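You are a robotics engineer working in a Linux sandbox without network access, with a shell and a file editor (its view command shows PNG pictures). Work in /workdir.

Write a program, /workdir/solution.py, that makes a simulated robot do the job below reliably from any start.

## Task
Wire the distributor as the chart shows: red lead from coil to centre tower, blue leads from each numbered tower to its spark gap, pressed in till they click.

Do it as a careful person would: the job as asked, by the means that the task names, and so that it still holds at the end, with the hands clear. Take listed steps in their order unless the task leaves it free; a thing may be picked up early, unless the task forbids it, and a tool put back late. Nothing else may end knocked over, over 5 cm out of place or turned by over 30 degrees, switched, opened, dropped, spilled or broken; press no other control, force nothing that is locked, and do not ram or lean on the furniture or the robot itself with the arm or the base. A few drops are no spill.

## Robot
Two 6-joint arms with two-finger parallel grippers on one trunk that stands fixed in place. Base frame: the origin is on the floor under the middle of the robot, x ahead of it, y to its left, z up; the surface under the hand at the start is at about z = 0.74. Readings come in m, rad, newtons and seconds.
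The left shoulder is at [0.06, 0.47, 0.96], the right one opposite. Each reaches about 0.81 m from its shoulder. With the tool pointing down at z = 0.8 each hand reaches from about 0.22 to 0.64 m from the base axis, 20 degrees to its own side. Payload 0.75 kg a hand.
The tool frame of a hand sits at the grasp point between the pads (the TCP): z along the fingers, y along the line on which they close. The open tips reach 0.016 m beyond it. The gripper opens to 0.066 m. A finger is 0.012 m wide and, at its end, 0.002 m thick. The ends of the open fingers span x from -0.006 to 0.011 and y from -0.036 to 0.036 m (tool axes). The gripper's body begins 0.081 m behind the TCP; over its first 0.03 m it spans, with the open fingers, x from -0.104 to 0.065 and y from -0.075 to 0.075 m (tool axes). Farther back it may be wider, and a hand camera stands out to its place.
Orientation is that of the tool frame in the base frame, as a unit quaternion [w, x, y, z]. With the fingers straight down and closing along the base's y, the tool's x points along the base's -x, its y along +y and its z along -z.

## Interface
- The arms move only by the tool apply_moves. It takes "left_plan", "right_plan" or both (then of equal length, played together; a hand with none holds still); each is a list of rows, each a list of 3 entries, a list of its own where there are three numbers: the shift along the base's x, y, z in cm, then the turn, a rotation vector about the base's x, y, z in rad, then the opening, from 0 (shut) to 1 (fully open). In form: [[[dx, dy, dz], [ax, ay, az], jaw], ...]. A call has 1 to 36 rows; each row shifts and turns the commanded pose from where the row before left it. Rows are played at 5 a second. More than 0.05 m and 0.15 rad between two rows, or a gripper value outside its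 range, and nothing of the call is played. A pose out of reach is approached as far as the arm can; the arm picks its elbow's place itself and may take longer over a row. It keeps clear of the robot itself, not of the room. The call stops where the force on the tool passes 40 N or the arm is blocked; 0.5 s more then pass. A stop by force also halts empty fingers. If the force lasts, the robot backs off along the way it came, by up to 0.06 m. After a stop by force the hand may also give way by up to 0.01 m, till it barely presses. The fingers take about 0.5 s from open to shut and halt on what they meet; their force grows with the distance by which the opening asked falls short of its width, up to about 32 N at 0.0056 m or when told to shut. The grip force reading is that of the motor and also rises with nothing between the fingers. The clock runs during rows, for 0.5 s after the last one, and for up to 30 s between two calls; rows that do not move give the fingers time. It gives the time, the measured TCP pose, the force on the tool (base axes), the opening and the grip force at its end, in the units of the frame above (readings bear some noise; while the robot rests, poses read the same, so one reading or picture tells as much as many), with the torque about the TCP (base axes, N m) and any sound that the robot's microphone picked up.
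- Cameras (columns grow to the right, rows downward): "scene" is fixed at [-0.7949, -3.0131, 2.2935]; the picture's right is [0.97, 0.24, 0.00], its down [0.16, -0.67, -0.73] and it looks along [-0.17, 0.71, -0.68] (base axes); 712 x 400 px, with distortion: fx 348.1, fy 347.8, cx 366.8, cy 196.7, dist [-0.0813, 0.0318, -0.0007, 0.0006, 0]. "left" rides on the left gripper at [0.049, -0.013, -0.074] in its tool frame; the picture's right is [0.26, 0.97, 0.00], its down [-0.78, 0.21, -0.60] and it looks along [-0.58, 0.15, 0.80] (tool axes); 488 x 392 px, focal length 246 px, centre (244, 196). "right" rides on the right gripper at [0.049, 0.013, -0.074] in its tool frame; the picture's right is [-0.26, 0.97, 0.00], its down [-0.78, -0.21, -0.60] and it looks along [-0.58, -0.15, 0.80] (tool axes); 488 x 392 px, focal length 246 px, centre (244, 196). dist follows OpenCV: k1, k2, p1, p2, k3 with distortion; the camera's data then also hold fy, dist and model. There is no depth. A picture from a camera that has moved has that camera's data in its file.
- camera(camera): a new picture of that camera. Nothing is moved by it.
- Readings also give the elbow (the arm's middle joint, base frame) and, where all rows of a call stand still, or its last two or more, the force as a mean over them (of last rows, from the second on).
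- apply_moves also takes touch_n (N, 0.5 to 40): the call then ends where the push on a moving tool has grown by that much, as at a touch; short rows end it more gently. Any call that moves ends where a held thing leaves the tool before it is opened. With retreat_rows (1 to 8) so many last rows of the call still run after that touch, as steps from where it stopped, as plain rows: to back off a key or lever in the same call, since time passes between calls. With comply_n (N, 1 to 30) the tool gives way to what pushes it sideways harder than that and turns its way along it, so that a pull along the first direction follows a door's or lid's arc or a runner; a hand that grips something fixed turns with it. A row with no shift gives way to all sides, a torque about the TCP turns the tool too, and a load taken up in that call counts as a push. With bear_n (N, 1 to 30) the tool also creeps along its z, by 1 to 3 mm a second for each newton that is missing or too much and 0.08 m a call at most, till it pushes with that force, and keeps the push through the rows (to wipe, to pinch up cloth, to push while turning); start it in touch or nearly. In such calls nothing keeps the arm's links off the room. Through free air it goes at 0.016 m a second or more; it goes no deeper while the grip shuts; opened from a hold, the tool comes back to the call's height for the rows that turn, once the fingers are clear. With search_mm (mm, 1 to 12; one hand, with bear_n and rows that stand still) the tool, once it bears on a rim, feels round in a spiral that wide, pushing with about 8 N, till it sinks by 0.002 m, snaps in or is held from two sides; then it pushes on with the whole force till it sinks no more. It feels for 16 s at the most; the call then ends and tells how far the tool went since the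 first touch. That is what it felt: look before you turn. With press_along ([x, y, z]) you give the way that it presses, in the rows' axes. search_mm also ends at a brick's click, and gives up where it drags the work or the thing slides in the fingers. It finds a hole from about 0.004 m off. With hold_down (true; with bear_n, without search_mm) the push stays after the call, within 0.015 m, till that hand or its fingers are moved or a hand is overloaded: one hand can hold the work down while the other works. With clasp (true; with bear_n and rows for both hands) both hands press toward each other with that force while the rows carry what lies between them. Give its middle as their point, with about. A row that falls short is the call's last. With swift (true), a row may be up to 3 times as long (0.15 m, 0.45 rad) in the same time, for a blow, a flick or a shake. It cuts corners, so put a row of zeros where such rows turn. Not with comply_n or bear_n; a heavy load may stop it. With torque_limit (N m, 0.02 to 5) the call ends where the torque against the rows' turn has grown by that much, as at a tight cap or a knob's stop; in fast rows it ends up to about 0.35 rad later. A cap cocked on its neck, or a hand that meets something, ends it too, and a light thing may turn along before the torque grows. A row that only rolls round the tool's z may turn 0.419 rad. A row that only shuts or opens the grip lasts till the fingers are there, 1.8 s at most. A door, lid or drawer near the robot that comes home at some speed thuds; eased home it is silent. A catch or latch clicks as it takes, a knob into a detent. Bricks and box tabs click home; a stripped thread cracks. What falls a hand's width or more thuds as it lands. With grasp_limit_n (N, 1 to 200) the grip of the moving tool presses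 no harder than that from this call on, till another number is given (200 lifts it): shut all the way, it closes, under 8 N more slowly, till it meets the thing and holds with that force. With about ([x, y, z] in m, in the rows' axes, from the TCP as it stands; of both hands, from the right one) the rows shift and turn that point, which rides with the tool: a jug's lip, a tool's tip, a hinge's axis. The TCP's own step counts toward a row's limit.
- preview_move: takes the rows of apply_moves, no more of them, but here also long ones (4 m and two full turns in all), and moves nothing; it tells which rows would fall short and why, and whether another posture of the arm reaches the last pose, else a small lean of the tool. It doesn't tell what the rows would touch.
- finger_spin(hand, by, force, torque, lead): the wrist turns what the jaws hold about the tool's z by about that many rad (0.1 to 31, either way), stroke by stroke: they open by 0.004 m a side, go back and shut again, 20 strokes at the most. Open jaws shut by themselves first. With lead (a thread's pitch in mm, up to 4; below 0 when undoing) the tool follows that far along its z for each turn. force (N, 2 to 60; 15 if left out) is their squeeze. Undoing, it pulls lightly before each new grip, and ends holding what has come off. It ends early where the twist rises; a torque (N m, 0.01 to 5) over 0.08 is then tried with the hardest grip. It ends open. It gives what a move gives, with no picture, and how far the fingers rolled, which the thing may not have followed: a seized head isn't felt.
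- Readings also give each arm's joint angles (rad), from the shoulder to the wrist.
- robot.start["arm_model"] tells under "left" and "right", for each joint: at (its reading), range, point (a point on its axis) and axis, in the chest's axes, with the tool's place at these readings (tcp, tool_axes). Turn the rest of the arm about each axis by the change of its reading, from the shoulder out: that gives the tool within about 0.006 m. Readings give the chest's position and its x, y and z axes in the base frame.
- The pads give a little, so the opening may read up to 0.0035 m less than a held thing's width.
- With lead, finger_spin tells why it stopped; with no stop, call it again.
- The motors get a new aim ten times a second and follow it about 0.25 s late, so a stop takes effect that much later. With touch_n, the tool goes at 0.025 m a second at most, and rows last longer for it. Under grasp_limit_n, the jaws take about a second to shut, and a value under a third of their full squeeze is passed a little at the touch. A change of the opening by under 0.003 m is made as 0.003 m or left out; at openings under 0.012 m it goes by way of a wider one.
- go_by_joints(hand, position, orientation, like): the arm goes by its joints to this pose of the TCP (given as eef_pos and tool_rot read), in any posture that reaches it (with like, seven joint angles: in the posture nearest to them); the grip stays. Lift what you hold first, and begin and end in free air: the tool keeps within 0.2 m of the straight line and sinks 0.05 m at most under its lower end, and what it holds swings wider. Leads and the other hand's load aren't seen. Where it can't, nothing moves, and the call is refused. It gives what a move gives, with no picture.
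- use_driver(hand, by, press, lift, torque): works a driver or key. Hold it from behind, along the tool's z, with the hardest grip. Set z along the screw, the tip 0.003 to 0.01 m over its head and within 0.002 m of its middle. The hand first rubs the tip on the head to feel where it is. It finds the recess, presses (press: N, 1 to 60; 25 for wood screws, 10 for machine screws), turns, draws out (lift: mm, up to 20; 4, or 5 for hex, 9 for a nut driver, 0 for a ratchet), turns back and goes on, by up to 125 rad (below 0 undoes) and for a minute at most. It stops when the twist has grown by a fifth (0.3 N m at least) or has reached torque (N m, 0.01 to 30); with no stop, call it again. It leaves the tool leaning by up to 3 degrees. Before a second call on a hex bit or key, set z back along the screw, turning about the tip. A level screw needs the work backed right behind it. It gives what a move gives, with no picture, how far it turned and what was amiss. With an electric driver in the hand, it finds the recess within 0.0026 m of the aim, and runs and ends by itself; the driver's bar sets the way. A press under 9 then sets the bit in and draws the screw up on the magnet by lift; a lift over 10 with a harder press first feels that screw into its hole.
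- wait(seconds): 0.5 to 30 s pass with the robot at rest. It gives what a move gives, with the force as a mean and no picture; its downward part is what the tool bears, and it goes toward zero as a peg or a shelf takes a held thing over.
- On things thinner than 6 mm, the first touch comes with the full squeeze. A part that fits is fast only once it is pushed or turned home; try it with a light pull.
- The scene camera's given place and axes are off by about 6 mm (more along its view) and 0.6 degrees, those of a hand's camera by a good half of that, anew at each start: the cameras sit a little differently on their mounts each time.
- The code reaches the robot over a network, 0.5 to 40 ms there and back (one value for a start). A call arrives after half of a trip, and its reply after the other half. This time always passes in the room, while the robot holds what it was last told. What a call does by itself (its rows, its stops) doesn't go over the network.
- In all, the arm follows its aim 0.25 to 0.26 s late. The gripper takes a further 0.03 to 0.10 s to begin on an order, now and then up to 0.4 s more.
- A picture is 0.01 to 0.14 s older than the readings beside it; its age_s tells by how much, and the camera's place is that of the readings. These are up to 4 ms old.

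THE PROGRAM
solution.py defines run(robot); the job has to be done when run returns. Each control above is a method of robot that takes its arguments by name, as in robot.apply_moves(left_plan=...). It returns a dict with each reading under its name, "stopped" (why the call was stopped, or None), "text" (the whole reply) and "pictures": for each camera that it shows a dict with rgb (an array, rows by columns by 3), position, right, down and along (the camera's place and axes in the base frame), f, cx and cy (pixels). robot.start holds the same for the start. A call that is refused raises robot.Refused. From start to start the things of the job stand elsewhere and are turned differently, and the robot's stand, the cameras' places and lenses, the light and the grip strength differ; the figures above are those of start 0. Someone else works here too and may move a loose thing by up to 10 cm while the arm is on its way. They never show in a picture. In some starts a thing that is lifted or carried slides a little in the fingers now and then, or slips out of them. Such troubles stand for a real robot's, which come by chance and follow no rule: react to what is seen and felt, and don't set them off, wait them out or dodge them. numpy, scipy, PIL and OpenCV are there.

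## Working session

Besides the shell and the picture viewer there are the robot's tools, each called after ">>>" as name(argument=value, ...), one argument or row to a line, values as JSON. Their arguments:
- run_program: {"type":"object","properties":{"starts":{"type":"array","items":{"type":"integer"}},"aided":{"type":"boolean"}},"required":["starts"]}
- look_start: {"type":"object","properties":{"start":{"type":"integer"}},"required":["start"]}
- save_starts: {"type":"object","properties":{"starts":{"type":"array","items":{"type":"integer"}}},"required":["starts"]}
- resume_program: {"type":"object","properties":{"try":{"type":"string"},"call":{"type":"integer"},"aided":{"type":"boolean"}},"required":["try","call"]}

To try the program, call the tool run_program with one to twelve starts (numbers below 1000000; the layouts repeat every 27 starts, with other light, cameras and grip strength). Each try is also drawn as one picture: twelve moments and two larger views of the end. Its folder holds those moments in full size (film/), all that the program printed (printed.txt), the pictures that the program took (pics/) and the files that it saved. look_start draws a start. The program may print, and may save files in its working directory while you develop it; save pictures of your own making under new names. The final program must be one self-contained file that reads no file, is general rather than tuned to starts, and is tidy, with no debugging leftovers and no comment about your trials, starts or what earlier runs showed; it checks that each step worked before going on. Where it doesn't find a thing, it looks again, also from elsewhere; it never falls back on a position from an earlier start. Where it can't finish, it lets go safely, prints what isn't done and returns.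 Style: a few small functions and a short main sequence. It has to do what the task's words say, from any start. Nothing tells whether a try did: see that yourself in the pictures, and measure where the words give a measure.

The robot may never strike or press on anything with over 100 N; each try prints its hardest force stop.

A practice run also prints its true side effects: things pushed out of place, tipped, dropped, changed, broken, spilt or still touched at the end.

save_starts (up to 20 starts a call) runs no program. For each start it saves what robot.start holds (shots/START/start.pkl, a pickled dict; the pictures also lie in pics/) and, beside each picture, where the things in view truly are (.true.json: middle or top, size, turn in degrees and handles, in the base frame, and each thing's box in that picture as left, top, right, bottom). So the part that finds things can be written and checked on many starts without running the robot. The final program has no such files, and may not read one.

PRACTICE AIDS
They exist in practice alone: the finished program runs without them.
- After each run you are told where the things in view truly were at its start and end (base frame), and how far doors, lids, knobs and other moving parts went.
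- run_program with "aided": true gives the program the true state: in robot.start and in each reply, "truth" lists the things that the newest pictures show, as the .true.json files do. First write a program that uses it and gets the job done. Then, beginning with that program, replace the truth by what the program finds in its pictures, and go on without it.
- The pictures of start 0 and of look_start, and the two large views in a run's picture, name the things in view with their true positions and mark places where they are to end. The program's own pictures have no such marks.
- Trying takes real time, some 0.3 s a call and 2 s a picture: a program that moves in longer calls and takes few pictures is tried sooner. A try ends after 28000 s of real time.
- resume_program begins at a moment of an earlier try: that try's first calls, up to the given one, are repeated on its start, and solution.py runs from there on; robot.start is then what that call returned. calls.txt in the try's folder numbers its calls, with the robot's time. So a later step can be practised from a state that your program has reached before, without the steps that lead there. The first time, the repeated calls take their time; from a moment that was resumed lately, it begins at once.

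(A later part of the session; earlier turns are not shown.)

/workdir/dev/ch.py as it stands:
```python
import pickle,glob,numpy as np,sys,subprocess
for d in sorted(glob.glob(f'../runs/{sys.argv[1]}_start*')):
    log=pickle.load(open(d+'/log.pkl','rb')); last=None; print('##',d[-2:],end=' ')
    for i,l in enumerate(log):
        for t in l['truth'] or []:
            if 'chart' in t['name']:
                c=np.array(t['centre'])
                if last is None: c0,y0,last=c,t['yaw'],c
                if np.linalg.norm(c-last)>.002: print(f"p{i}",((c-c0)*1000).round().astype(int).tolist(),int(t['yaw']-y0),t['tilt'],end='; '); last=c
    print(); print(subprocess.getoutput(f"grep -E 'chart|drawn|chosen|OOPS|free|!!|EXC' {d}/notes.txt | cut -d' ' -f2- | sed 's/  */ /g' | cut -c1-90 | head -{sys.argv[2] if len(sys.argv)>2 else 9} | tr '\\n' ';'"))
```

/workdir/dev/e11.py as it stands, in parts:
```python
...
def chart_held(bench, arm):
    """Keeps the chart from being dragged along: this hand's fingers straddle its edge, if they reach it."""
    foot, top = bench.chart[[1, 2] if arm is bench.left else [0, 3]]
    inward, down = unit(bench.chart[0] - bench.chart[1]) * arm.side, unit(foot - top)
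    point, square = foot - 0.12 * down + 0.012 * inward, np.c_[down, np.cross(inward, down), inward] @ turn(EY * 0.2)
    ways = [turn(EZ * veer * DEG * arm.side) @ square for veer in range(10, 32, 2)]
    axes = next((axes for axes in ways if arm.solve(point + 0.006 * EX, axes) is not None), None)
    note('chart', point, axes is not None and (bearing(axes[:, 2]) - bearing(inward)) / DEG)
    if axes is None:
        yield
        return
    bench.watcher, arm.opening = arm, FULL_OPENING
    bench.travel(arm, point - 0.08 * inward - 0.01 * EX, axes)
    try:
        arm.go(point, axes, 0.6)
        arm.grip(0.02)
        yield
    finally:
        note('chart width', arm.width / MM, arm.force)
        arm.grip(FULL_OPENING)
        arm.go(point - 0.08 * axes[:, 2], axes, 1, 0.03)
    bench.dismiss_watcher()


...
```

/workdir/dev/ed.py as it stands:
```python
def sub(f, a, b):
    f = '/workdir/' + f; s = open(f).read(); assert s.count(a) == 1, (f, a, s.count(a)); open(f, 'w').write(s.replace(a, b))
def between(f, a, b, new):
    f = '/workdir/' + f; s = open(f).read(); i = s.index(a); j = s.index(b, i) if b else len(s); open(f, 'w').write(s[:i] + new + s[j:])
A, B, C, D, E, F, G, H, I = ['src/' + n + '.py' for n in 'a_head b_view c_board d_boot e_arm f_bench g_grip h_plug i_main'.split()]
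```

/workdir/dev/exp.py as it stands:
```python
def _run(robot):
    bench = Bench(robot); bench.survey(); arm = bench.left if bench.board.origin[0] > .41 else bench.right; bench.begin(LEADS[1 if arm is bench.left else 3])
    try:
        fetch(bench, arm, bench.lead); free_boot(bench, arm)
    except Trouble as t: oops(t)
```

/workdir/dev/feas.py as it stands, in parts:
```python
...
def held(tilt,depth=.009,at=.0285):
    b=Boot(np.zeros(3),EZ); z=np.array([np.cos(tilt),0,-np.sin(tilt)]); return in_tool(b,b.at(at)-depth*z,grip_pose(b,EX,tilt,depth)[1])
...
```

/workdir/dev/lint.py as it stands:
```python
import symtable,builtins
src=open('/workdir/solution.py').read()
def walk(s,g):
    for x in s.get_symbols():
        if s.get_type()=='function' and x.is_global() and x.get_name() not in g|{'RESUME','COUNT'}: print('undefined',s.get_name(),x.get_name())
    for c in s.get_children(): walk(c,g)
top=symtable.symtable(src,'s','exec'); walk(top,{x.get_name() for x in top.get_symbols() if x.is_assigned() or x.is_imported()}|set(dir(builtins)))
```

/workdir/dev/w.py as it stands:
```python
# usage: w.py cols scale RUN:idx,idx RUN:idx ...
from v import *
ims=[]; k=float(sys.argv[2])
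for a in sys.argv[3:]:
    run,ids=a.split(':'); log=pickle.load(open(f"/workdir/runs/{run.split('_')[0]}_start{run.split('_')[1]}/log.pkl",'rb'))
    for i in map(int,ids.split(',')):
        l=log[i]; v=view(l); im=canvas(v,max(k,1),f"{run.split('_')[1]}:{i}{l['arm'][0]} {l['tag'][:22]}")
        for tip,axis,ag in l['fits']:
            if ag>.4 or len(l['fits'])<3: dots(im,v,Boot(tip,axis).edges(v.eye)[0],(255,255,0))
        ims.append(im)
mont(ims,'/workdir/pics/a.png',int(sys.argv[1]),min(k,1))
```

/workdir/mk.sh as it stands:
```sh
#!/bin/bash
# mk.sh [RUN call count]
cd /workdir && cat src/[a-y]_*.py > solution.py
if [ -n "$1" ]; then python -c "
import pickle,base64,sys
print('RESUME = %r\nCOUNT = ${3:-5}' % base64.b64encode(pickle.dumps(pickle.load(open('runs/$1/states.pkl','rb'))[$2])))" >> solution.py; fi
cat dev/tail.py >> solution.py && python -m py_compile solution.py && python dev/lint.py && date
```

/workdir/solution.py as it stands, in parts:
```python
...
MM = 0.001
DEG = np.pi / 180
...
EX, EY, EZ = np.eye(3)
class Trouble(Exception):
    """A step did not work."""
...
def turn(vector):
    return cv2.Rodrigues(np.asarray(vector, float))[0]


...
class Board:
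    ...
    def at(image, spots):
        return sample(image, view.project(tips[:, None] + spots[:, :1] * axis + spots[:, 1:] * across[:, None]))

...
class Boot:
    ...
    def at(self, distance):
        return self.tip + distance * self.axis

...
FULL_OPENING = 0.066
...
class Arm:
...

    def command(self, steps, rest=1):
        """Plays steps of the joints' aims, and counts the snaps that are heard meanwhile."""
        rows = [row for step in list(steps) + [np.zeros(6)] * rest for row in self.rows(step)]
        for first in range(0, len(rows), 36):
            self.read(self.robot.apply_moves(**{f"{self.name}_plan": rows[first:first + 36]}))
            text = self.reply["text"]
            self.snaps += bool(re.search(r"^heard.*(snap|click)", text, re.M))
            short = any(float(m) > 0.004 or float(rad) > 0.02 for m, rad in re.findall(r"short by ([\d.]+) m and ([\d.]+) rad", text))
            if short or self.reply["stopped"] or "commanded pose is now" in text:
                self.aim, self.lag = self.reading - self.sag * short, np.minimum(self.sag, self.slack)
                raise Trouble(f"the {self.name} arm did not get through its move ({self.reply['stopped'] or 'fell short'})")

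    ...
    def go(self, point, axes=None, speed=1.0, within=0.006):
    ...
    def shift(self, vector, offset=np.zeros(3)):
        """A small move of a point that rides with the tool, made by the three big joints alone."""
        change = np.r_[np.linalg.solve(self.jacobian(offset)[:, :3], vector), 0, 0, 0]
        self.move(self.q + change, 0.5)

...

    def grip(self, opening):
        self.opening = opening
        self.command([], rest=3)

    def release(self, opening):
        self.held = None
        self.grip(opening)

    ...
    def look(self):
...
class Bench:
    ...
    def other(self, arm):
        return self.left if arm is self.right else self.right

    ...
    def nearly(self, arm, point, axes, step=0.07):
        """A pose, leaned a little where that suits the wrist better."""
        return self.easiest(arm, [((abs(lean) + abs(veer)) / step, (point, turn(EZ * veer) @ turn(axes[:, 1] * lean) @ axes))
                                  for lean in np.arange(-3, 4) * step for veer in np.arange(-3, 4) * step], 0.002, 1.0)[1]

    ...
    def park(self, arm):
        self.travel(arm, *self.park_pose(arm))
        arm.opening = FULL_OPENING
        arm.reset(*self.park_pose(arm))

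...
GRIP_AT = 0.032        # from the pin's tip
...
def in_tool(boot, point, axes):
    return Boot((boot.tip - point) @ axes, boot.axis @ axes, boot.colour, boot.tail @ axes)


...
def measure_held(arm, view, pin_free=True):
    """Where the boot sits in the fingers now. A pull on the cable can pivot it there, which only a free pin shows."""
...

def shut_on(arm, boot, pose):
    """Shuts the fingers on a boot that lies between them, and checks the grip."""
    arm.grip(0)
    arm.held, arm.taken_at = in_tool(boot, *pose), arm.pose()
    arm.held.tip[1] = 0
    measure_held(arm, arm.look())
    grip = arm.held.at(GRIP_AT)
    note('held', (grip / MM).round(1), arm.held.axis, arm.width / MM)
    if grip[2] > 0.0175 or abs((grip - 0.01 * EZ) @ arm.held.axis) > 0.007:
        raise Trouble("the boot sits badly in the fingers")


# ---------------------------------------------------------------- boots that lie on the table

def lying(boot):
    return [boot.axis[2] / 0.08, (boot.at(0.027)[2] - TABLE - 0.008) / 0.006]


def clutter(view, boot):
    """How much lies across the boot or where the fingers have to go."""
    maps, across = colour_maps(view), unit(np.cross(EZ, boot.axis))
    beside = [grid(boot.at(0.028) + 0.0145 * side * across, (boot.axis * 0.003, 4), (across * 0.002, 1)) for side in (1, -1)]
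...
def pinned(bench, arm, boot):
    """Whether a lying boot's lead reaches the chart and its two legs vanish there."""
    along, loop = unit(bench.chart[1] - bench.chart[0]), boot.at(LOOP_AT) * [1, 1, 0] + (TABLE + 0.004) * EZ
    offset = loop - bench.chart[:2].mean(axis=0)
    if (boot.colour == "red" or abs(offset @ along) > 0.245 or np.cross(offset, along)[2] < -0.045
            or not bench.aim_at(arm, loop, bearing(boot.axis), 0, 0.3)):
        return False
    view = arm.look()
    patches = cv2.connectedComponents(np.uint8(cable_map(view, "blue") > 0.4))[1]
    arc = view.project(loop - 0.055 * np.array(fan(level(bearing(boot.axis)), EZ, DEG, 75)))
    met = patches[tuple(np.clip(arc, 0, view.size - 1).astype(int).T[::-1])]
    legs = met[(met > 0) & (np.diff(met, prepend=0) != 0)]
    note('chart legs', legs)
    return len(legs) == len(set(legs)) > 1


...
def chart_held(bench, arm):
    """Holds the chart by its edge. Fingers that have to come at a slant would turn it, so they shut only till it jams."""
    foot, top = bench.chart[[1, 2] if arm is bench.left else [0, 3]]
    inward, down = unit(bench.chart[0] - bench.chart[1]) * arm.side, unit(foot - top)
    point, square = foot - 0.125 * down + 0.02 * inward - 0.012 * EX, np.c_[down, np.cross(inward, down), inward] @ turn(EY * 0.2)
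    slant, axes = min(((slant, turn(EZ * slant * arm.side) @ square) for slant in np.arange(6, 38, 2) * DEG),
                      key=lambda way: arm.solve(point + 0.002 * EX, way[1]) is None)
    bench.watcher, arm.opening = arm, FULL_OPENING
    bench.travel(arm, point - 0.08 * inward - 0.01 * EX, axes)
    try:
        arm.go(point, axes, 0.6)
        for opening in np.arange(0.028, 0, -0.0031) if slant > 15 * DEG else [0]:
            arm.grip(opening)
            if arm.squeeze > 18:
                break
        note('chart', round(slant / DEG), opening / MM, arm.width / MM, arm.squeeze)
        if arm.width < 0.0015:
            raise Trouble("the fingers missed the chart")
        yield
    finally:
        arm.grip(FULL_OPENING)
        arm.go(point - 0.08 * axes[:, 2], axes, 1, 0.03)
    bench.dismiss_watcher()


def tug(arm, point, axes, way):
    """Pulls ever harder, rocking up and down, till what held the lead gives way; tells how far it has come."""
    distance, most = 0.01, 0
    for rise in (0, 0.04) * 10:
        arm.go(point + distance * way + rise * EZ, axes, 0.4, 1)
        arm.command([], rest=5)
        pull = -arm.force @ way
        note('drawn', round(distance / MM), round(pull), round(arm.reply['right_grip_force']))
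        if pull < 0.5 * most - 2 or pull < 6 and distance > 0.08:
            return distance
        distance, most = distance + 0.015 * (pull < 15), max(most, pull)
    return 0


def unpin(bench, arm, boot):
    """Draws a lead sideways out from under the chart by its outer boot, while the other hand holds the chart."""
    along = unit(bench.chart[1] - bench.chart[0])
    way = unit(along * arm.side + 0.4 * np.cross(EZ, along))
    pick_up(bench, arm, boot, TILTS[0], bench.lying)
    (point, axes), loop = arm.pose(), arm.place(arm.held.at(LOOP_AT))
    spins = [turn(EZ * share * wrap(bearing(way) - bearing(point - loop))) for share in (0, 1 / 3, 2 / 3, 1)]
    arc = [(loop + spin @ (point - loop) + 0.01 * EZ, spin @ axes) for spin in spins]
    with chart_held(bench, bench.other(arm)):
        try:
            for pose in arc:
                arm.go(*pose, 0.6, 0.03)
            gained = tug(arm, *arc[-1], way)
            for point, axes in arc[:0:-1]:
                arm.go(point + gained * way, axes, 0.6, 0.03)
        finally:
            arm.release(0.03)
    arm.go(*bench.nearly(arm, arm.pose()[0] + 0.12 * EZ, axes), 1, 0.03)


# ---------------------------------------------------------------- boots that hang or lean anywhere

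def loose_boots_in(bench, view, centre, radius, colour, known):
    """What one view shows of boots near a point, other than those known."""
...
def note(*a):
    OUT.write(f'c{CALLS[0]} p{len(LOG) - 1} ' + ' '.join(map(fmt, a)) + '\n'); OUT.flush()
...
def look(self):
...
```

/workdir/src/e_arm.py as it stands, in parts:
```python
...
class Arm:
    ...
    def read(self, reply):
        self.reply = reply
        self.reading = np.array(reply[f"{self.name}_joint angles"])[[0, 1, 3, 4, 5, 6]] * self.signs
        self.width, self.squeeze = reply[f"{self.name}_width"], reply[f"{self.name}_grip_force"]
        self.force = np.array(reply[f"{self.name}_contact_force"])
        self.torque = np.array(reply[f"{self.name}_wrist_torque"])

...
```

```bash
cd /workdir/dev && python w.py 3 1 038_73:12,13,16,17,20,22 && ls ../runs/038_start73 ../runs/038_start73/film
```

```text
../runs/038_start73:
calls.txt
film
film.png
log.pkl
notes.txt
pics
printed.txt
solution.py

../runs/038_start73/film:
00_0s.png
01_13s.png
02_33s.png
03_49s.png
04_66s.png
05_99s.png
06_118s.png
07_142s.png
08_158s.png
09_176s.png
10_214s.png
11_236s.png
```

View /workdir/pics/a.png

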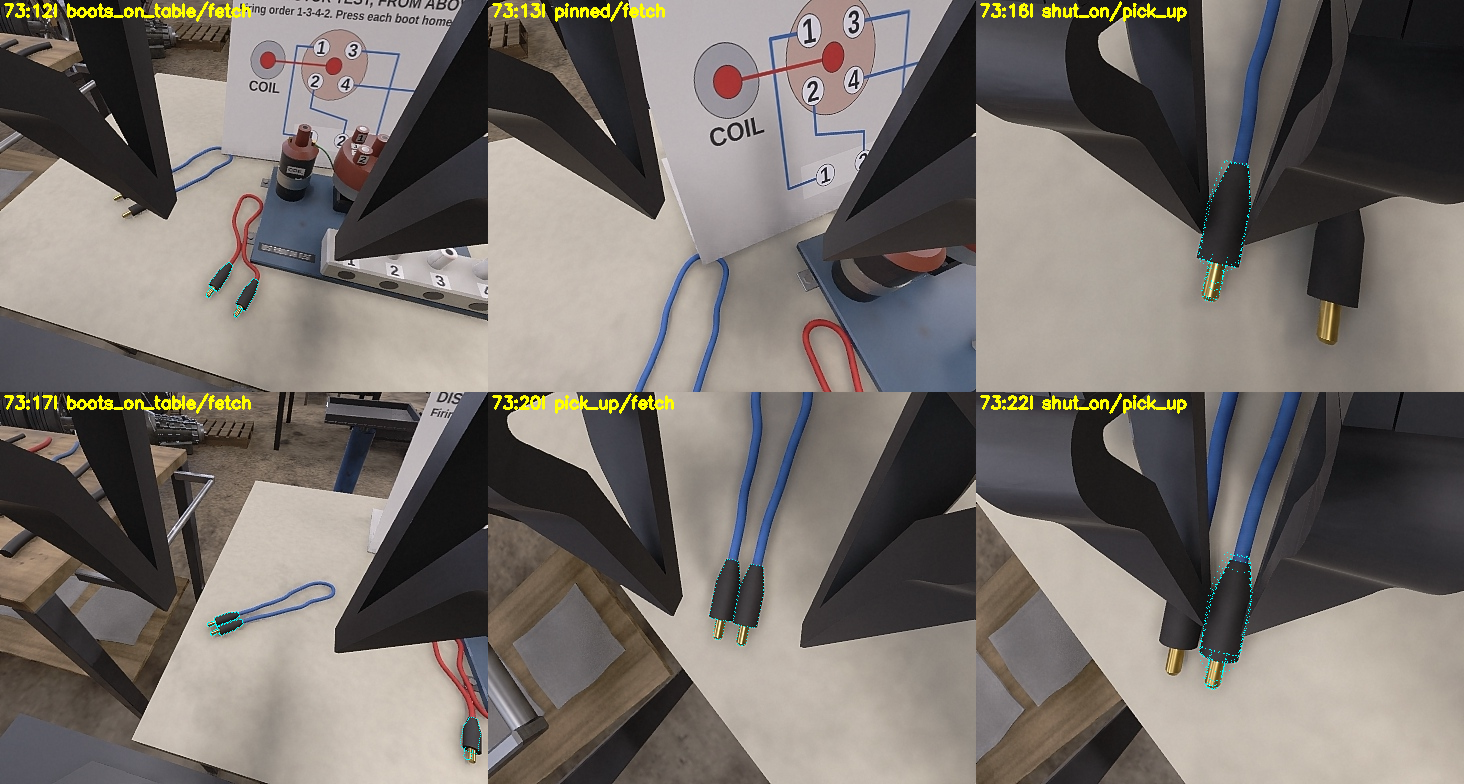

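```bash
cd /workdir/dev && cat > hs.py <<'E'
import glob,re,pickle,numpy as np
rows=[]
for d in sorted(glob.glob('../runs/03[0-8]_start*')+glob.glob('../runs/02[89]_start*')):
    try: L=open(d+'/notes.txt').read().split('\n')
    except: continue
    for i,l in enumerate(L):
        m=re.search(r'held \[(.*?)\] \[(.*?)\] ([\d.]+)',l)
        if m:
            g=np.array(m[1].split(),float); w=float(m[3]); kind='table' if any('chosen' in x for x in L[max(i-4,0):i]) and not any('take' in x for x in L[max(i-6,0):i]) else 'loose'
            nxt=[x for x in L[i+1:] if '=====' in x or 'left the tool' in x or ' held [' in x or 'no boot' in x]
            rows.append((kind,g[2],w,bool(nxt) and ('left the tool' in nxt[0] or 'no boot' in nxt[0]),d[8:],l.split()[1]))
for kind in ('table','loose'):
    R=[r for r in rows if r[0]==kind]; z=np.array([r[1] for r in R]); print(kind,len(R),np.percentile(z,[1,10,50,90,97,100]), np.percentile([r[2] for r in R],[0,1,10,50,90,100]))
    print('  deep',[(r[1],r[2],r[3],r[4],r[5]) for r in R if r[1]>14.8])
    print('  lost',[(r[1],r[2],r[4],r[5]) for r in R if r[3]])
E
python hs.py
```

```text
table 374 [ 7.346  9.6   11.2   13.5   15.262 17.   ] [13.6   14.692 15.    15.2   15.8   16.4  ]
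  deep [(np.float64(15.1), 15.1, True, '028_start1', 'p21'), (np.float64(16.1), 15.3, False, '028_start8', 'p73'), (np.float64(15.3), 15.1, False, '028_start8', 'p111'), (np.float64(15.0), 15.9, False, '029_start23', 'p119'), (np.float64(15.6), 14.8, False, '031_start11', 'p14'), (np.float64(15.9), 15.7, False, '031_start18', 'p203'), (np.float64(14.9), 15.2, False, '031_start2', 'p151'), (np.float64(15.5), 15.2, False, '031_start2', 'p231'), (np.float64(14.9), 15.2, False, '032_start15', 'p29'), (np.float64(15.5), 14.9, False, '032_start4', 'p21'), (np.float64(15.0), 15.1, False, '032_start5', 'p35'), (np.float64(16.5), 14.9, False, '033_start15', 'p15'), (np.float64(15.3), 15.0, False, '034_start17', 'p105'), (np.float64(16.0), 15.2, False, '034_start4', 'p14'), (np.float64(15.9), 13.6, True, '037_start19', 'p16'), (np.float64(16.4), 14.9, True, '038_start46', 'p16'), (np.float64(17.0), 14.4, True, '038_start73', 'p22')]
  lost [(np.float64(15.1), 15.1, '028_start1', 'p21'), (np.float64(12.2), 15.1, '029_start26', 'p46'), (np.float64(13.0), 14.3, '031_start1', 'p117'), (np.float64(10.8), 15.1, '031_start23', 'p138'), (np.float64(12.3), 14.4, '034_start18', 'p204'), (np.float64(15.9), 13.6, '037_start19', 'p16'), (np.float64(9.3), 15.2, '037_start37', 'p14'), (np.float64(9.5), 16.1, '037_start46', 'p16'), (np.float64(11.4), 16.3, '037_start73', 'p16'), (np.float64(11.0), 15.4, '038_start10', 'p16'), (np.float64(16.4), 14.9, '038_start46', 'p16'), (np.float64(17.0), 14.4, '038_start73', 'p22')]
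loose 238 [ 5.074  6.6    7.7    9.8   11.745 14.1  ] [13.8   14.437 15.1   15.8   16.3   16.6  ]
  deep []
  lost [(np.float64(7.0), 15.1, '028_start1', 'p76'), (np.float64(5.3), 14.5, '028_start8', 'p134'), (np.float64(8.1), 16.2, '029_start20', 'p94'), (np.float64(8.0), 15.2, '031_start19', 'p146')]
```

```bash
cd /workdir/dev && cat > e12.py <<'E'
from ed import *
between(G,'def tug(','def unpin(','''def tug(arm, point, axes, way):
    """Pulls ever harder, circling a little, till what held the lead gives way; tells how far it has come."""
    distance, most = 0.01, 0
    for step in range(36):
        wiggle = 0.02 * (EZ - turn(way * step * np.pi / 2) @ EZ)
        arm.go(point + distance * way + wiggle, axes, 0.4, 1)
        arm.command([], rest=5)
        pull = -arm.force @ way
        note('drawn', round(distance / MM), round(pull))
        if pull < 0.5 * most - 2 or most < 8 and distance > 0.1:
            return distance
        distance, most = distance + np.clip(0.0015 * (13 + 0.25 * step - pull), 0, 0.015), max(most, pull)
    return 0


''')
sub(G,'0.4 * np.cross(EZ, along))','0.12 * np.cross(EZ, along))')
sub(G,'''    finally:
        arm.grip(FULL_OPENING)
''','''    finally:
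        arm.command([])
        arm.go(point, axes, 0.6, 1)
        arm.grip(FULL_OPENING)
''')
between(G,'def shut_on(','# ---------------------------------------------------------------- boots that lie','''def shut_on(arm, boot, pose):
    """Shuts the fingers on a boot that lies between them, and checks the grip; one with the fingertips only is taken anew."""
    opening = arm.opening
    for _ in range(3):
        arm.grip(0)
        arm.held, arm.taken_at = in_tool(boot, *pose), arm.pose()
        arm.held.tip[1] = 0
        boot = measure_held(arm, arm.look())
        grip = arm.held.at(GRIP_AT) - 0.01 * EZ
        note('held', (grip / MM + 10 * EZ).round(1), arm.held.axis, arm.width / MM)
        if abs(grip @ arm.held.axis) > 0.007:
            break
        if grip[2] < 0.005:
            return
        arm.release(opening)
        arm.shift(pose[1] @ (grip - (grip @ arm.held_axis) * arm.held_axis))
        pose = arm.pose()
    raise Trouble("the boot sits badly in the fingers")


''')
sub(G,'''        arm.shift(pose[1] @ (grip - (grip @ arm.held_axis) * arm.held_axis))
''','''        arm.shift(0.8 * pose[1] @ (grip * [1, 0, 1]))
''')
E
python e12.py; cd ..; ./mk.sh && cat dev/exp.py >> solution.py; grep -n "def between" -A6 dev/ed.py
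```

```text
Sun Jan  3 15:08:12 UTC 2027
3:def between(f, a, b, new):
4-    f = '/workdir/' + f; s = open(f).read(); i = s.index(a); j = s.index(b, i) if b else len(s); open(f, 'w').write(s[:i] + new + s[j:])
5-A, B, C, D, E, F, G, H, I = ['src/' + n + '.py' for n in 'a_head b_view c_board d_boot e_arm f_bench g_grip h_plug i_main'.split()]
```

>>> run_program(
  starts=[19,46,73,100,10,64],
  aided=true,
)

```text
start 19: the program ran to its end; ended at 243 s after 115 calls; force stops 0; side effects: wj lead a is still touched; picture: runs/039_start19/film.png
truly, at the start (base frame, m): red ignition lead middle [0.381, 0.114, 0.745]; lead boot middle [0.292, 0.13, 0.748], turned -109.0 degrees; lead boot middle [0.277, 0.088, 0.748], turned -107.0 degrees; blue ignition lead middle [0.489, 0.247, 0.747]; lead boot middle [0.404, 0.336, 0.749], turned -126.0 degrees; lead boot middle [0.376, 0.301, 0.749], turned -125.0 degrees; blue ignition lead middle [0.536, -0.348, 0.747]; lead boot middle [0.43, -0.289, 0.748], turned -111.0 degrees; lead boot middle [0.431, -0.291, 0.765], turned -128.0 degrees; blue ignition lead middle [0.486, -0.389, 0.746]; lead boot middle [0.362, -0.376, 0.748], turned -85.0 degrees; lead boot middle [0.367, -0.431, 0.748], turned -81.0 degrees; blue ignition lead middle [0.498, -0.467, 0.744]; lead boot middle [0.378, -0.499, 0.748], turned -65.0 degrees; lead boot middle [0.396, -0.539, 0.748], turned -65.0 degrees; wiring chart middle [0.664, 0.006, 0.874], turned -86.0 degrees
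truly, at the end (base frame, m): red ignition lead middle [0.381, 0.114, 0.745]; lead boot middle [0.292, 0.13, 0.748], turned -109.0 degrees; lead boot middle [0.277, 0.088, 0.748], turned -107.0 degrees; blue ignition lead middle [0.294, 0.175, 1.074]; lead boot middle [0.324, 0.177, 0.967], turned 176.0 degrees; lead boot middle [0.309, 0.17, 0.943], turned 176.0 degrees; blue ignition lead middle [0.536, -0.348, 0.747]; lead boot middle [0.43, -0.289, 0.748], turned -111.0 degrees; lead boot middle [0.431, -0.291, 0.765], turned -128.0 degrees; blue ignition lead middle [0.486, -0.389, 0.746]; lead boot middle [0.362, -0.376, 0.748], turned -85.0 degrees; lead boot middle [0.367, -0.431, 0.748], turned -81.0 degrees; blue ignition lead middle [0.498, -0.467, 0.744]; lead boot middle [0.378, -0.499, 0.748], turned -65.0 degrees; lead boot middle [0.396, -0.539, 0.748], turned -65.0 degrees; wiring chart middle [0.685, -0.003, 0.873], turned -98.0 degrees

start 46: the program ran to its end; ended at 252 s after 121 calls; force stops 0; side effects: wj lead a is still touched; picture: runs/039_start46/film.png
truly, at the start (base frame, m): red ignition lead middle [0.381, 0.114, 0.745]; lead boot middle [0.292, 0.13, 0.748], turned -109.0 degrees; lead boot middle [0.277, 0.088, 0.748], turned -107.0 degrees; blue ignition lead middle [0.489, 0.247, 0.747]; lead boot middle [0.404, 0.336, 0.749], turned -126.0 degrees; lead boot middle [0.376, 0.301, 0.749], turned -125.0 degrees; blue ignition lead middle [0.536, -0.348, 0.747]; lead boot middle [0.43, -0.289, 0.748], turned -111.0 degrees; lead boot middle [0.431, -0.291, 0.765], turned -128.0 degrees; blue ignition lead middle [0.486, -0.389, 0.746]; lead boot middle [0.362, -0.376, 0.748], turned -85.0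 degrees; lead boot middle [0.367, -0.431, 0.748], turned -81.0 degrees; blue ignition lead middle [0.498, -0.467, 0.744]; lead boot middle [0.378, -0.499, 0.748], turned -65.0 degrees; lead boot middle [0.396, -0.539, 0.748], turned -65.0 degrees; wiring chart middle [0.664, 0.006, 0.874], turned -86.0 degrees
truly, at the end (base frame, m): blue ignition lead middle [0.278, 0.178, 1.064]; lead boot middle [0.324, 0.178, 0.963], turned 176.0 degrees; blue ignition lead middle [0.536, -0.348, 0.747]; lead boot middle [0.43, -0.289, 0.748], turned -111.0 degrees; lead boot middle [0.431, -0.291, 0.765], turned -128.0 degrees; blue ignition lead middle [0.486, -0.389, 0.746]; lead boot middle [0.362, -0.376, 0.748], turned -85.0 degrees; lead boot middle [0.367, -0.431, 0.748], turned -81.0 degrees; blue ignition lead middle [0.498, -0.467, 0.744]; lead boot middle [0.378, -0.499, 0.748], turned -65.0 degrees; lead boot middle [0.396, -0.539, 0.748], turned -65.0 degrees; wiring chart middle [0.695, -0.005, 0.873], turned -99.0 degrees

start 73: the program ran to its end; ended at 178 s after 73 calls; force stops 0; side effects: wj lead b is still touched; picture: runs/039_start73/film.png
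truly, at the start (base frame, m): red ignition lead middle [0.381, 0.114, 0.745]; lead boot middle [0.292, 0.13, 0.748], turned -109.0 degrees; lead boot middle [0.277, 0.088, 0.748], turned -107.0 degrees; blue ignition lead middle [0.489, 0.247, 0.747]; lead boot middle [0.404, 0.336, 0.749], turned -126.0 degrees; lead boot middle [0.376, 0.301, 0.749], turned -125.0 degrees; blue ignition lead middle [0.536, -0.348, 0.747]; lead boot middle [0.43, -0.289, 0.748], turned -111.0 degrees; lead boot middle [0.431, -0.291, 0.765], turned -128.0 degrees; blue ignition lead middle [0.486, -0.389, 0.746]; lead boot middle [0.362, -0.376, 0.748], turned -85.0 degrees; lead boot middle [0.367, -0.431, 0.748], turned -81.0 degrees; blue ignition lead middle [0.498, -0.467, 0.744]; lead boot middle [0.378, -0.499, 0.748], turned -65.0 degrees; lead boot middle [0.396, -0.539, 0.748], turned -65.0 degrees; wiring chart middle [0.664, 0.006, 0.874], turned -86.0 degrees
truly, at the end (base frame, m): red ignition lead middle [0.38, 0.114, 0.745]; lead boot middle [0.29, 0.129, 0.748], turned -109.0 degrees; lead boot middle [0.277, 0.088, 0.748], turned -107.0 degrees; blue ignition lead middle [0.345, 0.195, 1.006]; lead boot middle [0.334, 0.302, 0.831], turned 99.0 degrees; lead boot middle [0.323, 0.176, 1.102], turned -157.0 degrees; blue ignition lead middle [0.536, -0.348, 0.747]; lead boot middle [0.43, -0.289, 0.748], turned -111.0 degrees; lead boot middle [0.431, -0.291, 0.765], turned -128.0 degrees; blue ignition lead middle [0.486, -0.389, 0.746]; lead boot middle [0.362, -0.376, 0.748], turned -85.0 degrees; lead boot middle [0.367, -0.431, 0.748], turned -81.0 degrees; blue ignition lead middle [0.498, -0.467, 0.744]; lead boot middle [0.378, -0.499, 0.748],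 turned -65.0 degrees; lead boot middle [0.396, -0.539, 0.748], turned -65.0 degrees; wiring chart middle [0.53, 0.22, 0.854], turned -16.0 degrees

start 100: the program ran to its end; ended at 262 s after 122 calls; force stops 0; side effects: wj lead a is still touched; picture: runs/039_start100/film.png
truly, at the start (base frame, m): red ignition lead middle [0.381, 0.114, 0.745]; lead boot middle [0.292, 0.13, 0.748], turned -109.0 degrees; lead boot middle [0.277, 0.088, 0.748], turned -107.0 degrees; blue ignition lead middle [0.489, 0.247, 0.747]; lead boot middle [0.404, 0.336, 0.749], turned -126.0 degrees; lead boot middle [0.376, 0.301, 0.749], turned -125.0 degrees; blue ignition lead middle [0.536, -0.348, 0.747]; lead boot middle [0.43, -0.289, 0.748], turned -111.0 degrees; lead boot middle [0.431, -0.291, 0.765], turned -128.0 degrees; blue ignition lead middle [0.486, -0.389, 0.746]; lead boot middle [0.362, -0.376, 0.748], turned -85.0 degrees; lead boot middle [0.367, -0.431, 0.748], turned -81.0 degrees; blue ignition lead middle [0.498, -0.467, 0.744]; lead boot middle [0.378, -0.499, 0.748], turned -65.0 degrees; lead boot middle [0.396, -0.539, 0.748], turned -65.0 degrees; wiring chart middle [0.664, 0.006, 0.874], turned -86.0 degrees
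truly, at the end (base frame, m): red ignition lead middle [0.381, 0.114, 0.745]; lead boot middle [0.292, 0.13, 0.748], turned -109.0 degrees; lead boot middle [0.277, 0.088, 0.748], turned -107.0 degrees; blue ignition lead middle [0.316, 0.144, 1.07]; lead boot middle [0.323, 0.18, 0.967], turned -108.0 degrees; blue ignition lead middle [0.536, -0.348, 0.747]; lead boot middle [0.43, -0.289, 0.748], turned -111.0 degrees; lead boot middle [0.431, -0.291, 0.765], turned -128.0 degrees; blue ignition lead middle [0.486, -0.389, 0.746]; lead boot middle [0.362, -0.376, 0.748], turned -85.0 degrees; lead boot middle [0.367, -0.431, 0.748], turned -81.0 degrees; blue ignition lead middle [0.498, -0.467, 0.744]; lead boot middle [0.378, -0.499, 0.748], turned -65.0 degrees; lead boot middle [0.396, -0.539, 0.748], turned -65.0 degrees; wiring chart middle [0.686, -0.004, 0.873], turned -98.0 degrees

start 10: the program ran to its end; ended at 168 s after 79 calls; force stops 0; side effects: none; picture: runs/039_start10/film.png
truly, at the start (base frame, m): red ignition lead middle [0.394, 0.331, 0.744]; lead boot middle [0.313, 0.385, 0.748], turned -128.0 degrees; lead boot middle [0.286, 0.35, 0.748], turned -127.0 degrees; blue ignition lead middle [0.515, 0.425, 0.745]; lead boot middle [0.397, 0.461, 0.748], turned -99.0 degrees; lead boot middle [0.392, 0.421, 0.749], turned -95.0 degrees; blue ignition lead middle [0.416, -0.067, 0.744]; lead boot middle [0.292, -0.049, 0.748], turned -84.0 degrees; lead boot middle [0.296, -0.093, 0.748], turned -84.0 degrees; blue ignition lead middle [0.514, -0.227, 0.744]; lead boot middle [0.392, -0.202, 0.748], turned -91.0 degrees; lead boot middle [0.391, -0.246, 0.748], turned -91.0 degrees; blue ignition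 lead middle [0.506, -0.315, 0.744]; lead boot middle [0.383, -0.296, 0.748], turned -89.0 degrees; lead boot middle [0.384, -0.34, 0.748], turned -89.0 degrees; wiring chart middle [0.674, 0.231, 0.874], turned -98.0 degrees
truly, at the end (base frame, m): red ignition lead middle [0.394, 0.331, 0.744]; lead boot middle [0.313, 0.385, 0.748], turned -128.0 degrees; lead boot middle [0.286, 0.35, 0.748], turned -127.0 degrees; blue ignition lead middle [0.558, 0.541, 0.746]; lead boot middle [0.575, 0.702, 0.749], turned -173.0 degrees; lead boot middle [0.407, 0.546, 0.748], turned -108.0 degrees; blue ignition lead middle [0.416, -0.067, 0.744]; lead boot middle [0.292, -0.049, 0.748], turned -84.0 degrees; lead boot middle [0.296, -0.093, 0.748], turned -84.0 degrees; blue ignition lead middle [0.514, -0.227, 0.744]; lead boot middle [0.392, -0.202, 0.748], turned -91.0 degrees; lead boot middle [0.391, -0.246, 0.748], turned -91.0 degrees; blue ignition lead middle [0.506, -0.315, 0.744]; lead boot middle [0.383, -0.296, 0.748], turned -89.0 degrees; lead boot middle [0.384, -0.34, 0.748], turned -89.0 degrees; wiring chart middle [0.735, 0.195, 0.873], turned -120.0 degrees

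start 64: the program ran to its end; ended at 123 s after 57 calls; force stops 0; side effects: wj lead a is still touched; picture: runs/039_start64/film.png
truly, at the start (base frame, m): red ignition lead middle [0.394, 0.331, 0.744]; lead boot middle [0.313, 0.385, 0.748], turned -128.0 degrees; lead boot middle [0.286, 0.35, 0.748], turned -127.0 degrees; blue ignition lead middle [0.515, 0.425, 0.745]; lead boot middle [0.397, 0.461, 0.748], turned -99.0 degrees; lead boot middle [0.392, 0.421, 0.749], turned -95.0 degrees; blue ignition lead middle [0.416, -0.067, 0.744]; lead boot middle [0.292, -0.049, 0.748], turned -84.0 degrees; lead boot middle [0.296, -0.093, 0.748], turned -84.0 degrees; blue ignition lead middle [0.514, -0.227, 0.744]; lead boot middle [0.392, -0.202, 0.748], turned -91.0 degrees; lead boot middle [0.391, -0.246, 0.748], turned -91.0 degrees; blue ignition lead middle [0.506, -0.315, 0.744]; lead boot middle [0.383, -0.296, 0.748], turned -89.0 degrees; lead boot middle [0.384, -0.34, 0.748], turned -89.0 degrees
truly, at the end (base frame, m): red ignition lead middle [0.394, 0.331, 0.744]; lead boot middle [0.313, 0.385, 0.748], turned -128.0 degrees; lead boot middle [0.286, 0.35, 0.748], turned -127.0 degrees; blue ignition lead middle [0.517, 0.429, 0.745]; lead boot middle [0.397, 0.46, 0.748], turned -99.0 degrees; lead boot middle [0.393, 0.422, 0.749], turned -91.0 degrees; blue ignition lead middle [0.416, -0.067, 0.744]; blue ignition lead middle [0.514, -0.227, 0.744]; lead boot middle [0.383, -0.296, 0.748], turned -89.0 degrees; lead boot middle [0.384, -0.34, 0.748], turned -89.0 degrees; wiring chart middle [0.672, 0.236, 0.874], turned -100.0 degrees
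```

```bash
cd /workdir/dev && python ch.py 039 50 | sed 's/p[0-9]* drawn//g' | cut -c1-900; tail -5 ../runs/039_start64/notes.txt | cut -c1-250;  tail -8 ../runs/039_start10/notes.txt | cut -c1-250; python w.py 3 .6 039_73:13,14 039_10:13,17,20 039_64:11
```

```text
## 10 
p14 chosen blue [0.402 0.455 0.747] 38;p15 chart legs [2 1];p18 chart 22 3.20 9.00 23.60; 10 2; 25 4;p18 !! False (stopped in row 10 (right hand): the held thing left the tool; the commanded ;p18 !! False (heard: thud);p18 OOPS the left arm did not get through its move (stopped in row 10 fetch/unpin/tug/go/m;
## 00 p24 [22, -10, -1] -12 0; 
p12 chosen blue [0.373 0.302 0.746] 38;p13 chart legs [2 1];p16 chart 10 0.00 3.80 28.00; 10 4; 23 7; 32 5; 44 5; 57 12; 60 14; 61 12; 65 12; 69 21; 69 21; 69 -1;p19 chosen blue [0.424 0.439 0.747] 38;p26 free [ 7. -9. -31.] [-0.04 -0.2 0.98];
## 19 p24 [21, -9, -1] -12 0; 
p12 chosen blue [0.372 0.304 0.747] 38;p13 chart legs [2 1];p16 chart 10 0.00 4.00 24.70; 10 5; 22 6; 32 7; 43 6; 54 13; 56 14; 57 11; 62 11; 67 20; 67 2;p19 chosen blue [0.425 0.443 0.747] 38;p25 free [ 9. -16. -24.] [-0.08 -0.14 0.99];
## 46 p24 [31, -11, -1] -13 0; 
p12 chosen blue [0.372 0.303 0.746] 38;p13 chart legs [2 1];p16 chart 12 0.00 3.70 32.60; 10 4; 23 6; 34 5; 46 6; 57 12; 60 13; 63 9; 72 11; 78 16; 78 20; 78 15; 78 16; 78 2;p19 chosen blue [0.408 0.445 0.748] 38;p25 free [ 2. -26. -28.] [-0.01 -0.23 0.97];
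## 64 
p10 chosen blue [0.394 0.424 0.747] 38;p11 chart legs [2 1];p14 !! False (stopped in row 3 (right hand): the held thing left the tool; the commanded p;p14 OOPS the right arm did not get through its move (stopped in row 3 fetch/unpin/__enter_;
## 73 p17 [-28, 173, 26] 19 23; p18 [12, 180, -58] 55 99; p19 [10, 179, -58] 55 99; p21 [-78, 228, -20] 64 99; p22 [-104, 214, -16] 67 99; p23 [-123, 211, -16] 68 99; p24 [-133, 214, -19] 70 99; 
p12 chosen blue [0.372 0.299 0.747] 38;p13 chart legs [2 2 1];p25 free [ -91. 86. -291.] [0.47 0.09 0.88];
c35 p11   way 2 -0.20
c46 p14 held [-1.3  0.5  9.5] [-0.922  0.007 -0.388] 15.20
c53 p14 !! False (stopped in row 3 (right hand): the held thing left the tool; the commanded pose is now the measured one)
c57 p14 OOPS the right arm did not get through its move (stopped in row 3 fetch/unpin/__enter__/chart_held/grip/command
c57 p14   at [-27. 322.  18.] [-0.404  0.057 -0.913] [-0.   0.6  1.8  0.   1.2  0.1] [-0.3  0.6  1.8] [-0.01  0.04 -0.01]
c54 p18 held [ 1.5 -0.5 11. ] [-0.924  0.002 -0.383] 15.40
c65 p18 chart 22 3.20 9.00 23.60
c71 p18 drawn 10 2
c73 p18 drawn 25 4
c74 p18 !! False (stopped in row 10 (right hand): the held thing left the tool; the commanded pose is now the measured one)
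c75 p18 !! False (heard: thud)
c79 p18 OOPS the left arm did not get through its move (stopped in row 10 fetch/unpin/tug/go/move/follow/command
c79 p18   at [160. 547.  80.] [-0.007  0.417 -0.909] [0.2 0.9 1.  0.5 1.2 1.6] [-0.2  0.4  1.2] [0.02 0.04 0.03]Traceback (most recent call last):
  File "/workdir/dev/w.py", line 7, in <module>
    l=log[i]; v=view(l); im=canvas(v,max(k,1),f"{run.split('_')[1]}:{i}{l['arm'][0]} {l['tag'][:22]}")
      ~~~^^^
IndexError: list index out of range
```

View /workdir/pics/a.png

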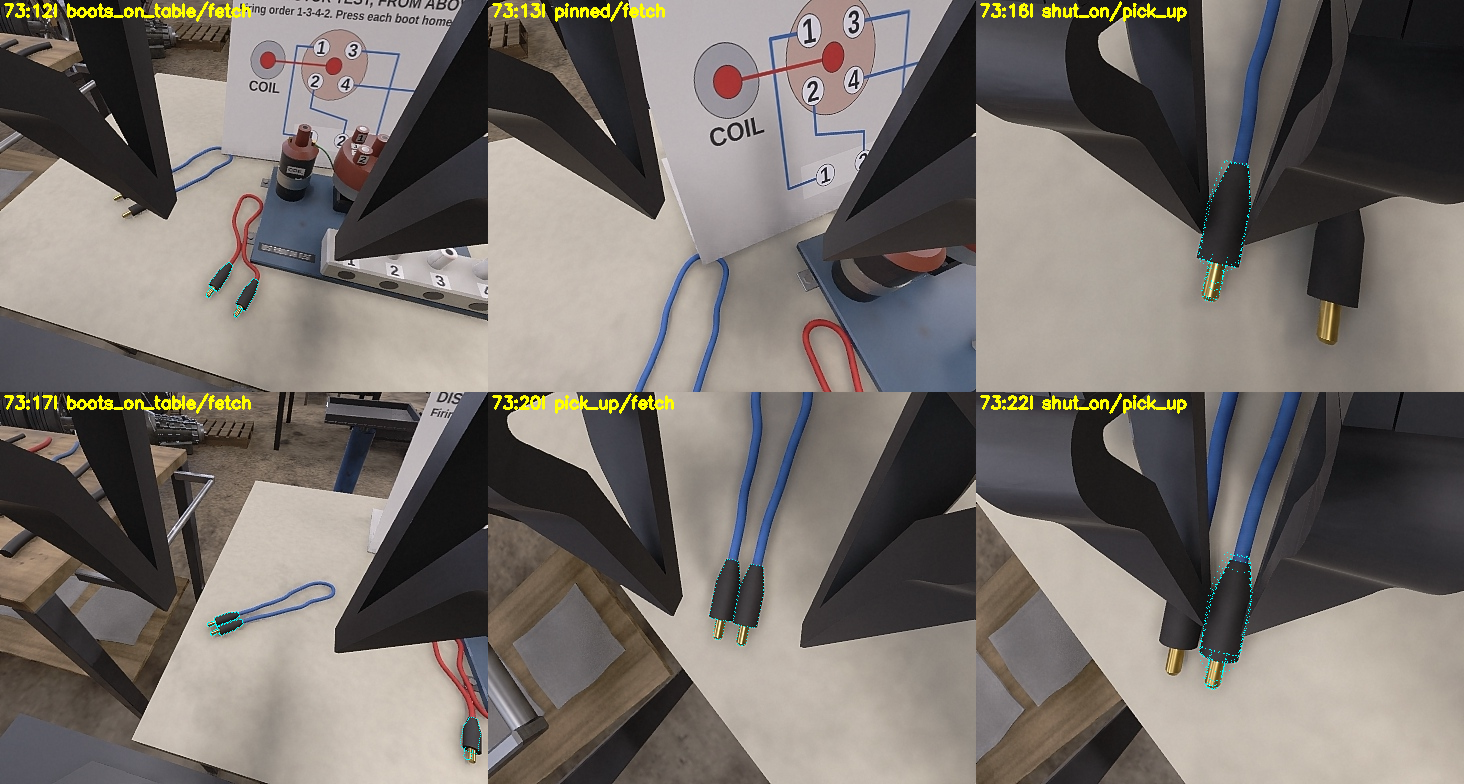

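```bash
cd /workdir/dev && python w.py 3 .8 039_73:13 039_19:17,24,25 039_46:17,24
```

```text
(no output)
```

View /workdir/pics/a.png

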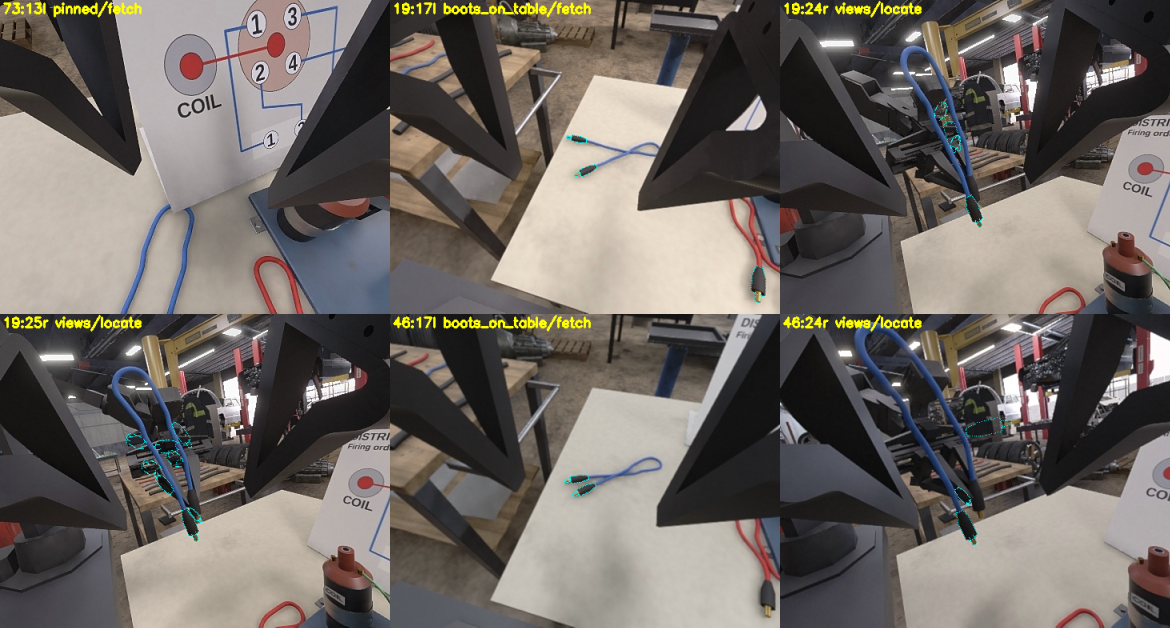

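```bash
cd /workdir/dev && cat > e13.py <<'E'
from ed import *
sub(G,'''    legs = met[(met > 0)''','''    met = np.max([np.roll(met, step) for step in range(5)], axis=0)
    legs = met[(met > 0)''')
between(G,'        for opening in np.arange(0.028, 0, -0.0031)','        if arm.width < 0.0015','''        arm.grip(0.02)
        arm.grip(0, grasp_limit_n=6)
        w = arm.width
        arm.grip(arm.width - 0.002 if slant > 15 * DEG else 0, grasp_limit_n=200)
        note('chart', round(slant / DEG), w / MM, arm.width / MM, arm.squeeze)
''')
sub(G,'''        try:
            for pose in arc:
                arm.go(*pose, 0.6, 0.03)
            gained = tug(arm, *arc[-1], way)
            for point, axes in arc[:0:-1]:
                arm.go(point + gained * way, axes, 0.6, 0.03)
        finally:
            arm.release(0.03)
''','''        gained = 0
        with suppress(Trouble):
            for pose in arc:
                arm.go(*pose, 0.6, 0.03)
            gained = tug(arm, *arc[-1], way)
        for point, axes in arc[:0:-1]:
            arm.go(point + gained * way, axes, 0.6, 0.03)
        arm.release(0.03)
''')
sub(G,'''    arm.go(*bench.nearly(arm, arm.pose()[0] + 0.12 * EZ, axes), 1, 0.03)


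# ---------------------------------------------------------------- boots that hang''','''    arm.go(*bench.nearly(arm, arm.pose()[0] + 0.12 * EZ, axes), 1, 0.03)
    bench.park(bench.other(arm))
    bench.park(arm)


# ---------------------------------------------------------------- boots that hang''')
sub(E,'def command(self, steps, rest=1):','def command(self, steps, rest=1, **options):')
sub(E,'rows[first:first + 36]}))','rows[first:first + 36]}, **options))')
sub(E,'''    def grip(self, opening):
        self.opening = opening
        self.command([], rest=3)''','''    def grip(self, opening, **options):
        self.opening = opening
        self.command([], rest=3, **options)''')
E
python e13.py; cd ..; ./mk.sh && cat dev/exp.py >> solution.py
```

```text
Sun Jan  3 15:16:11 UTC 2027
```

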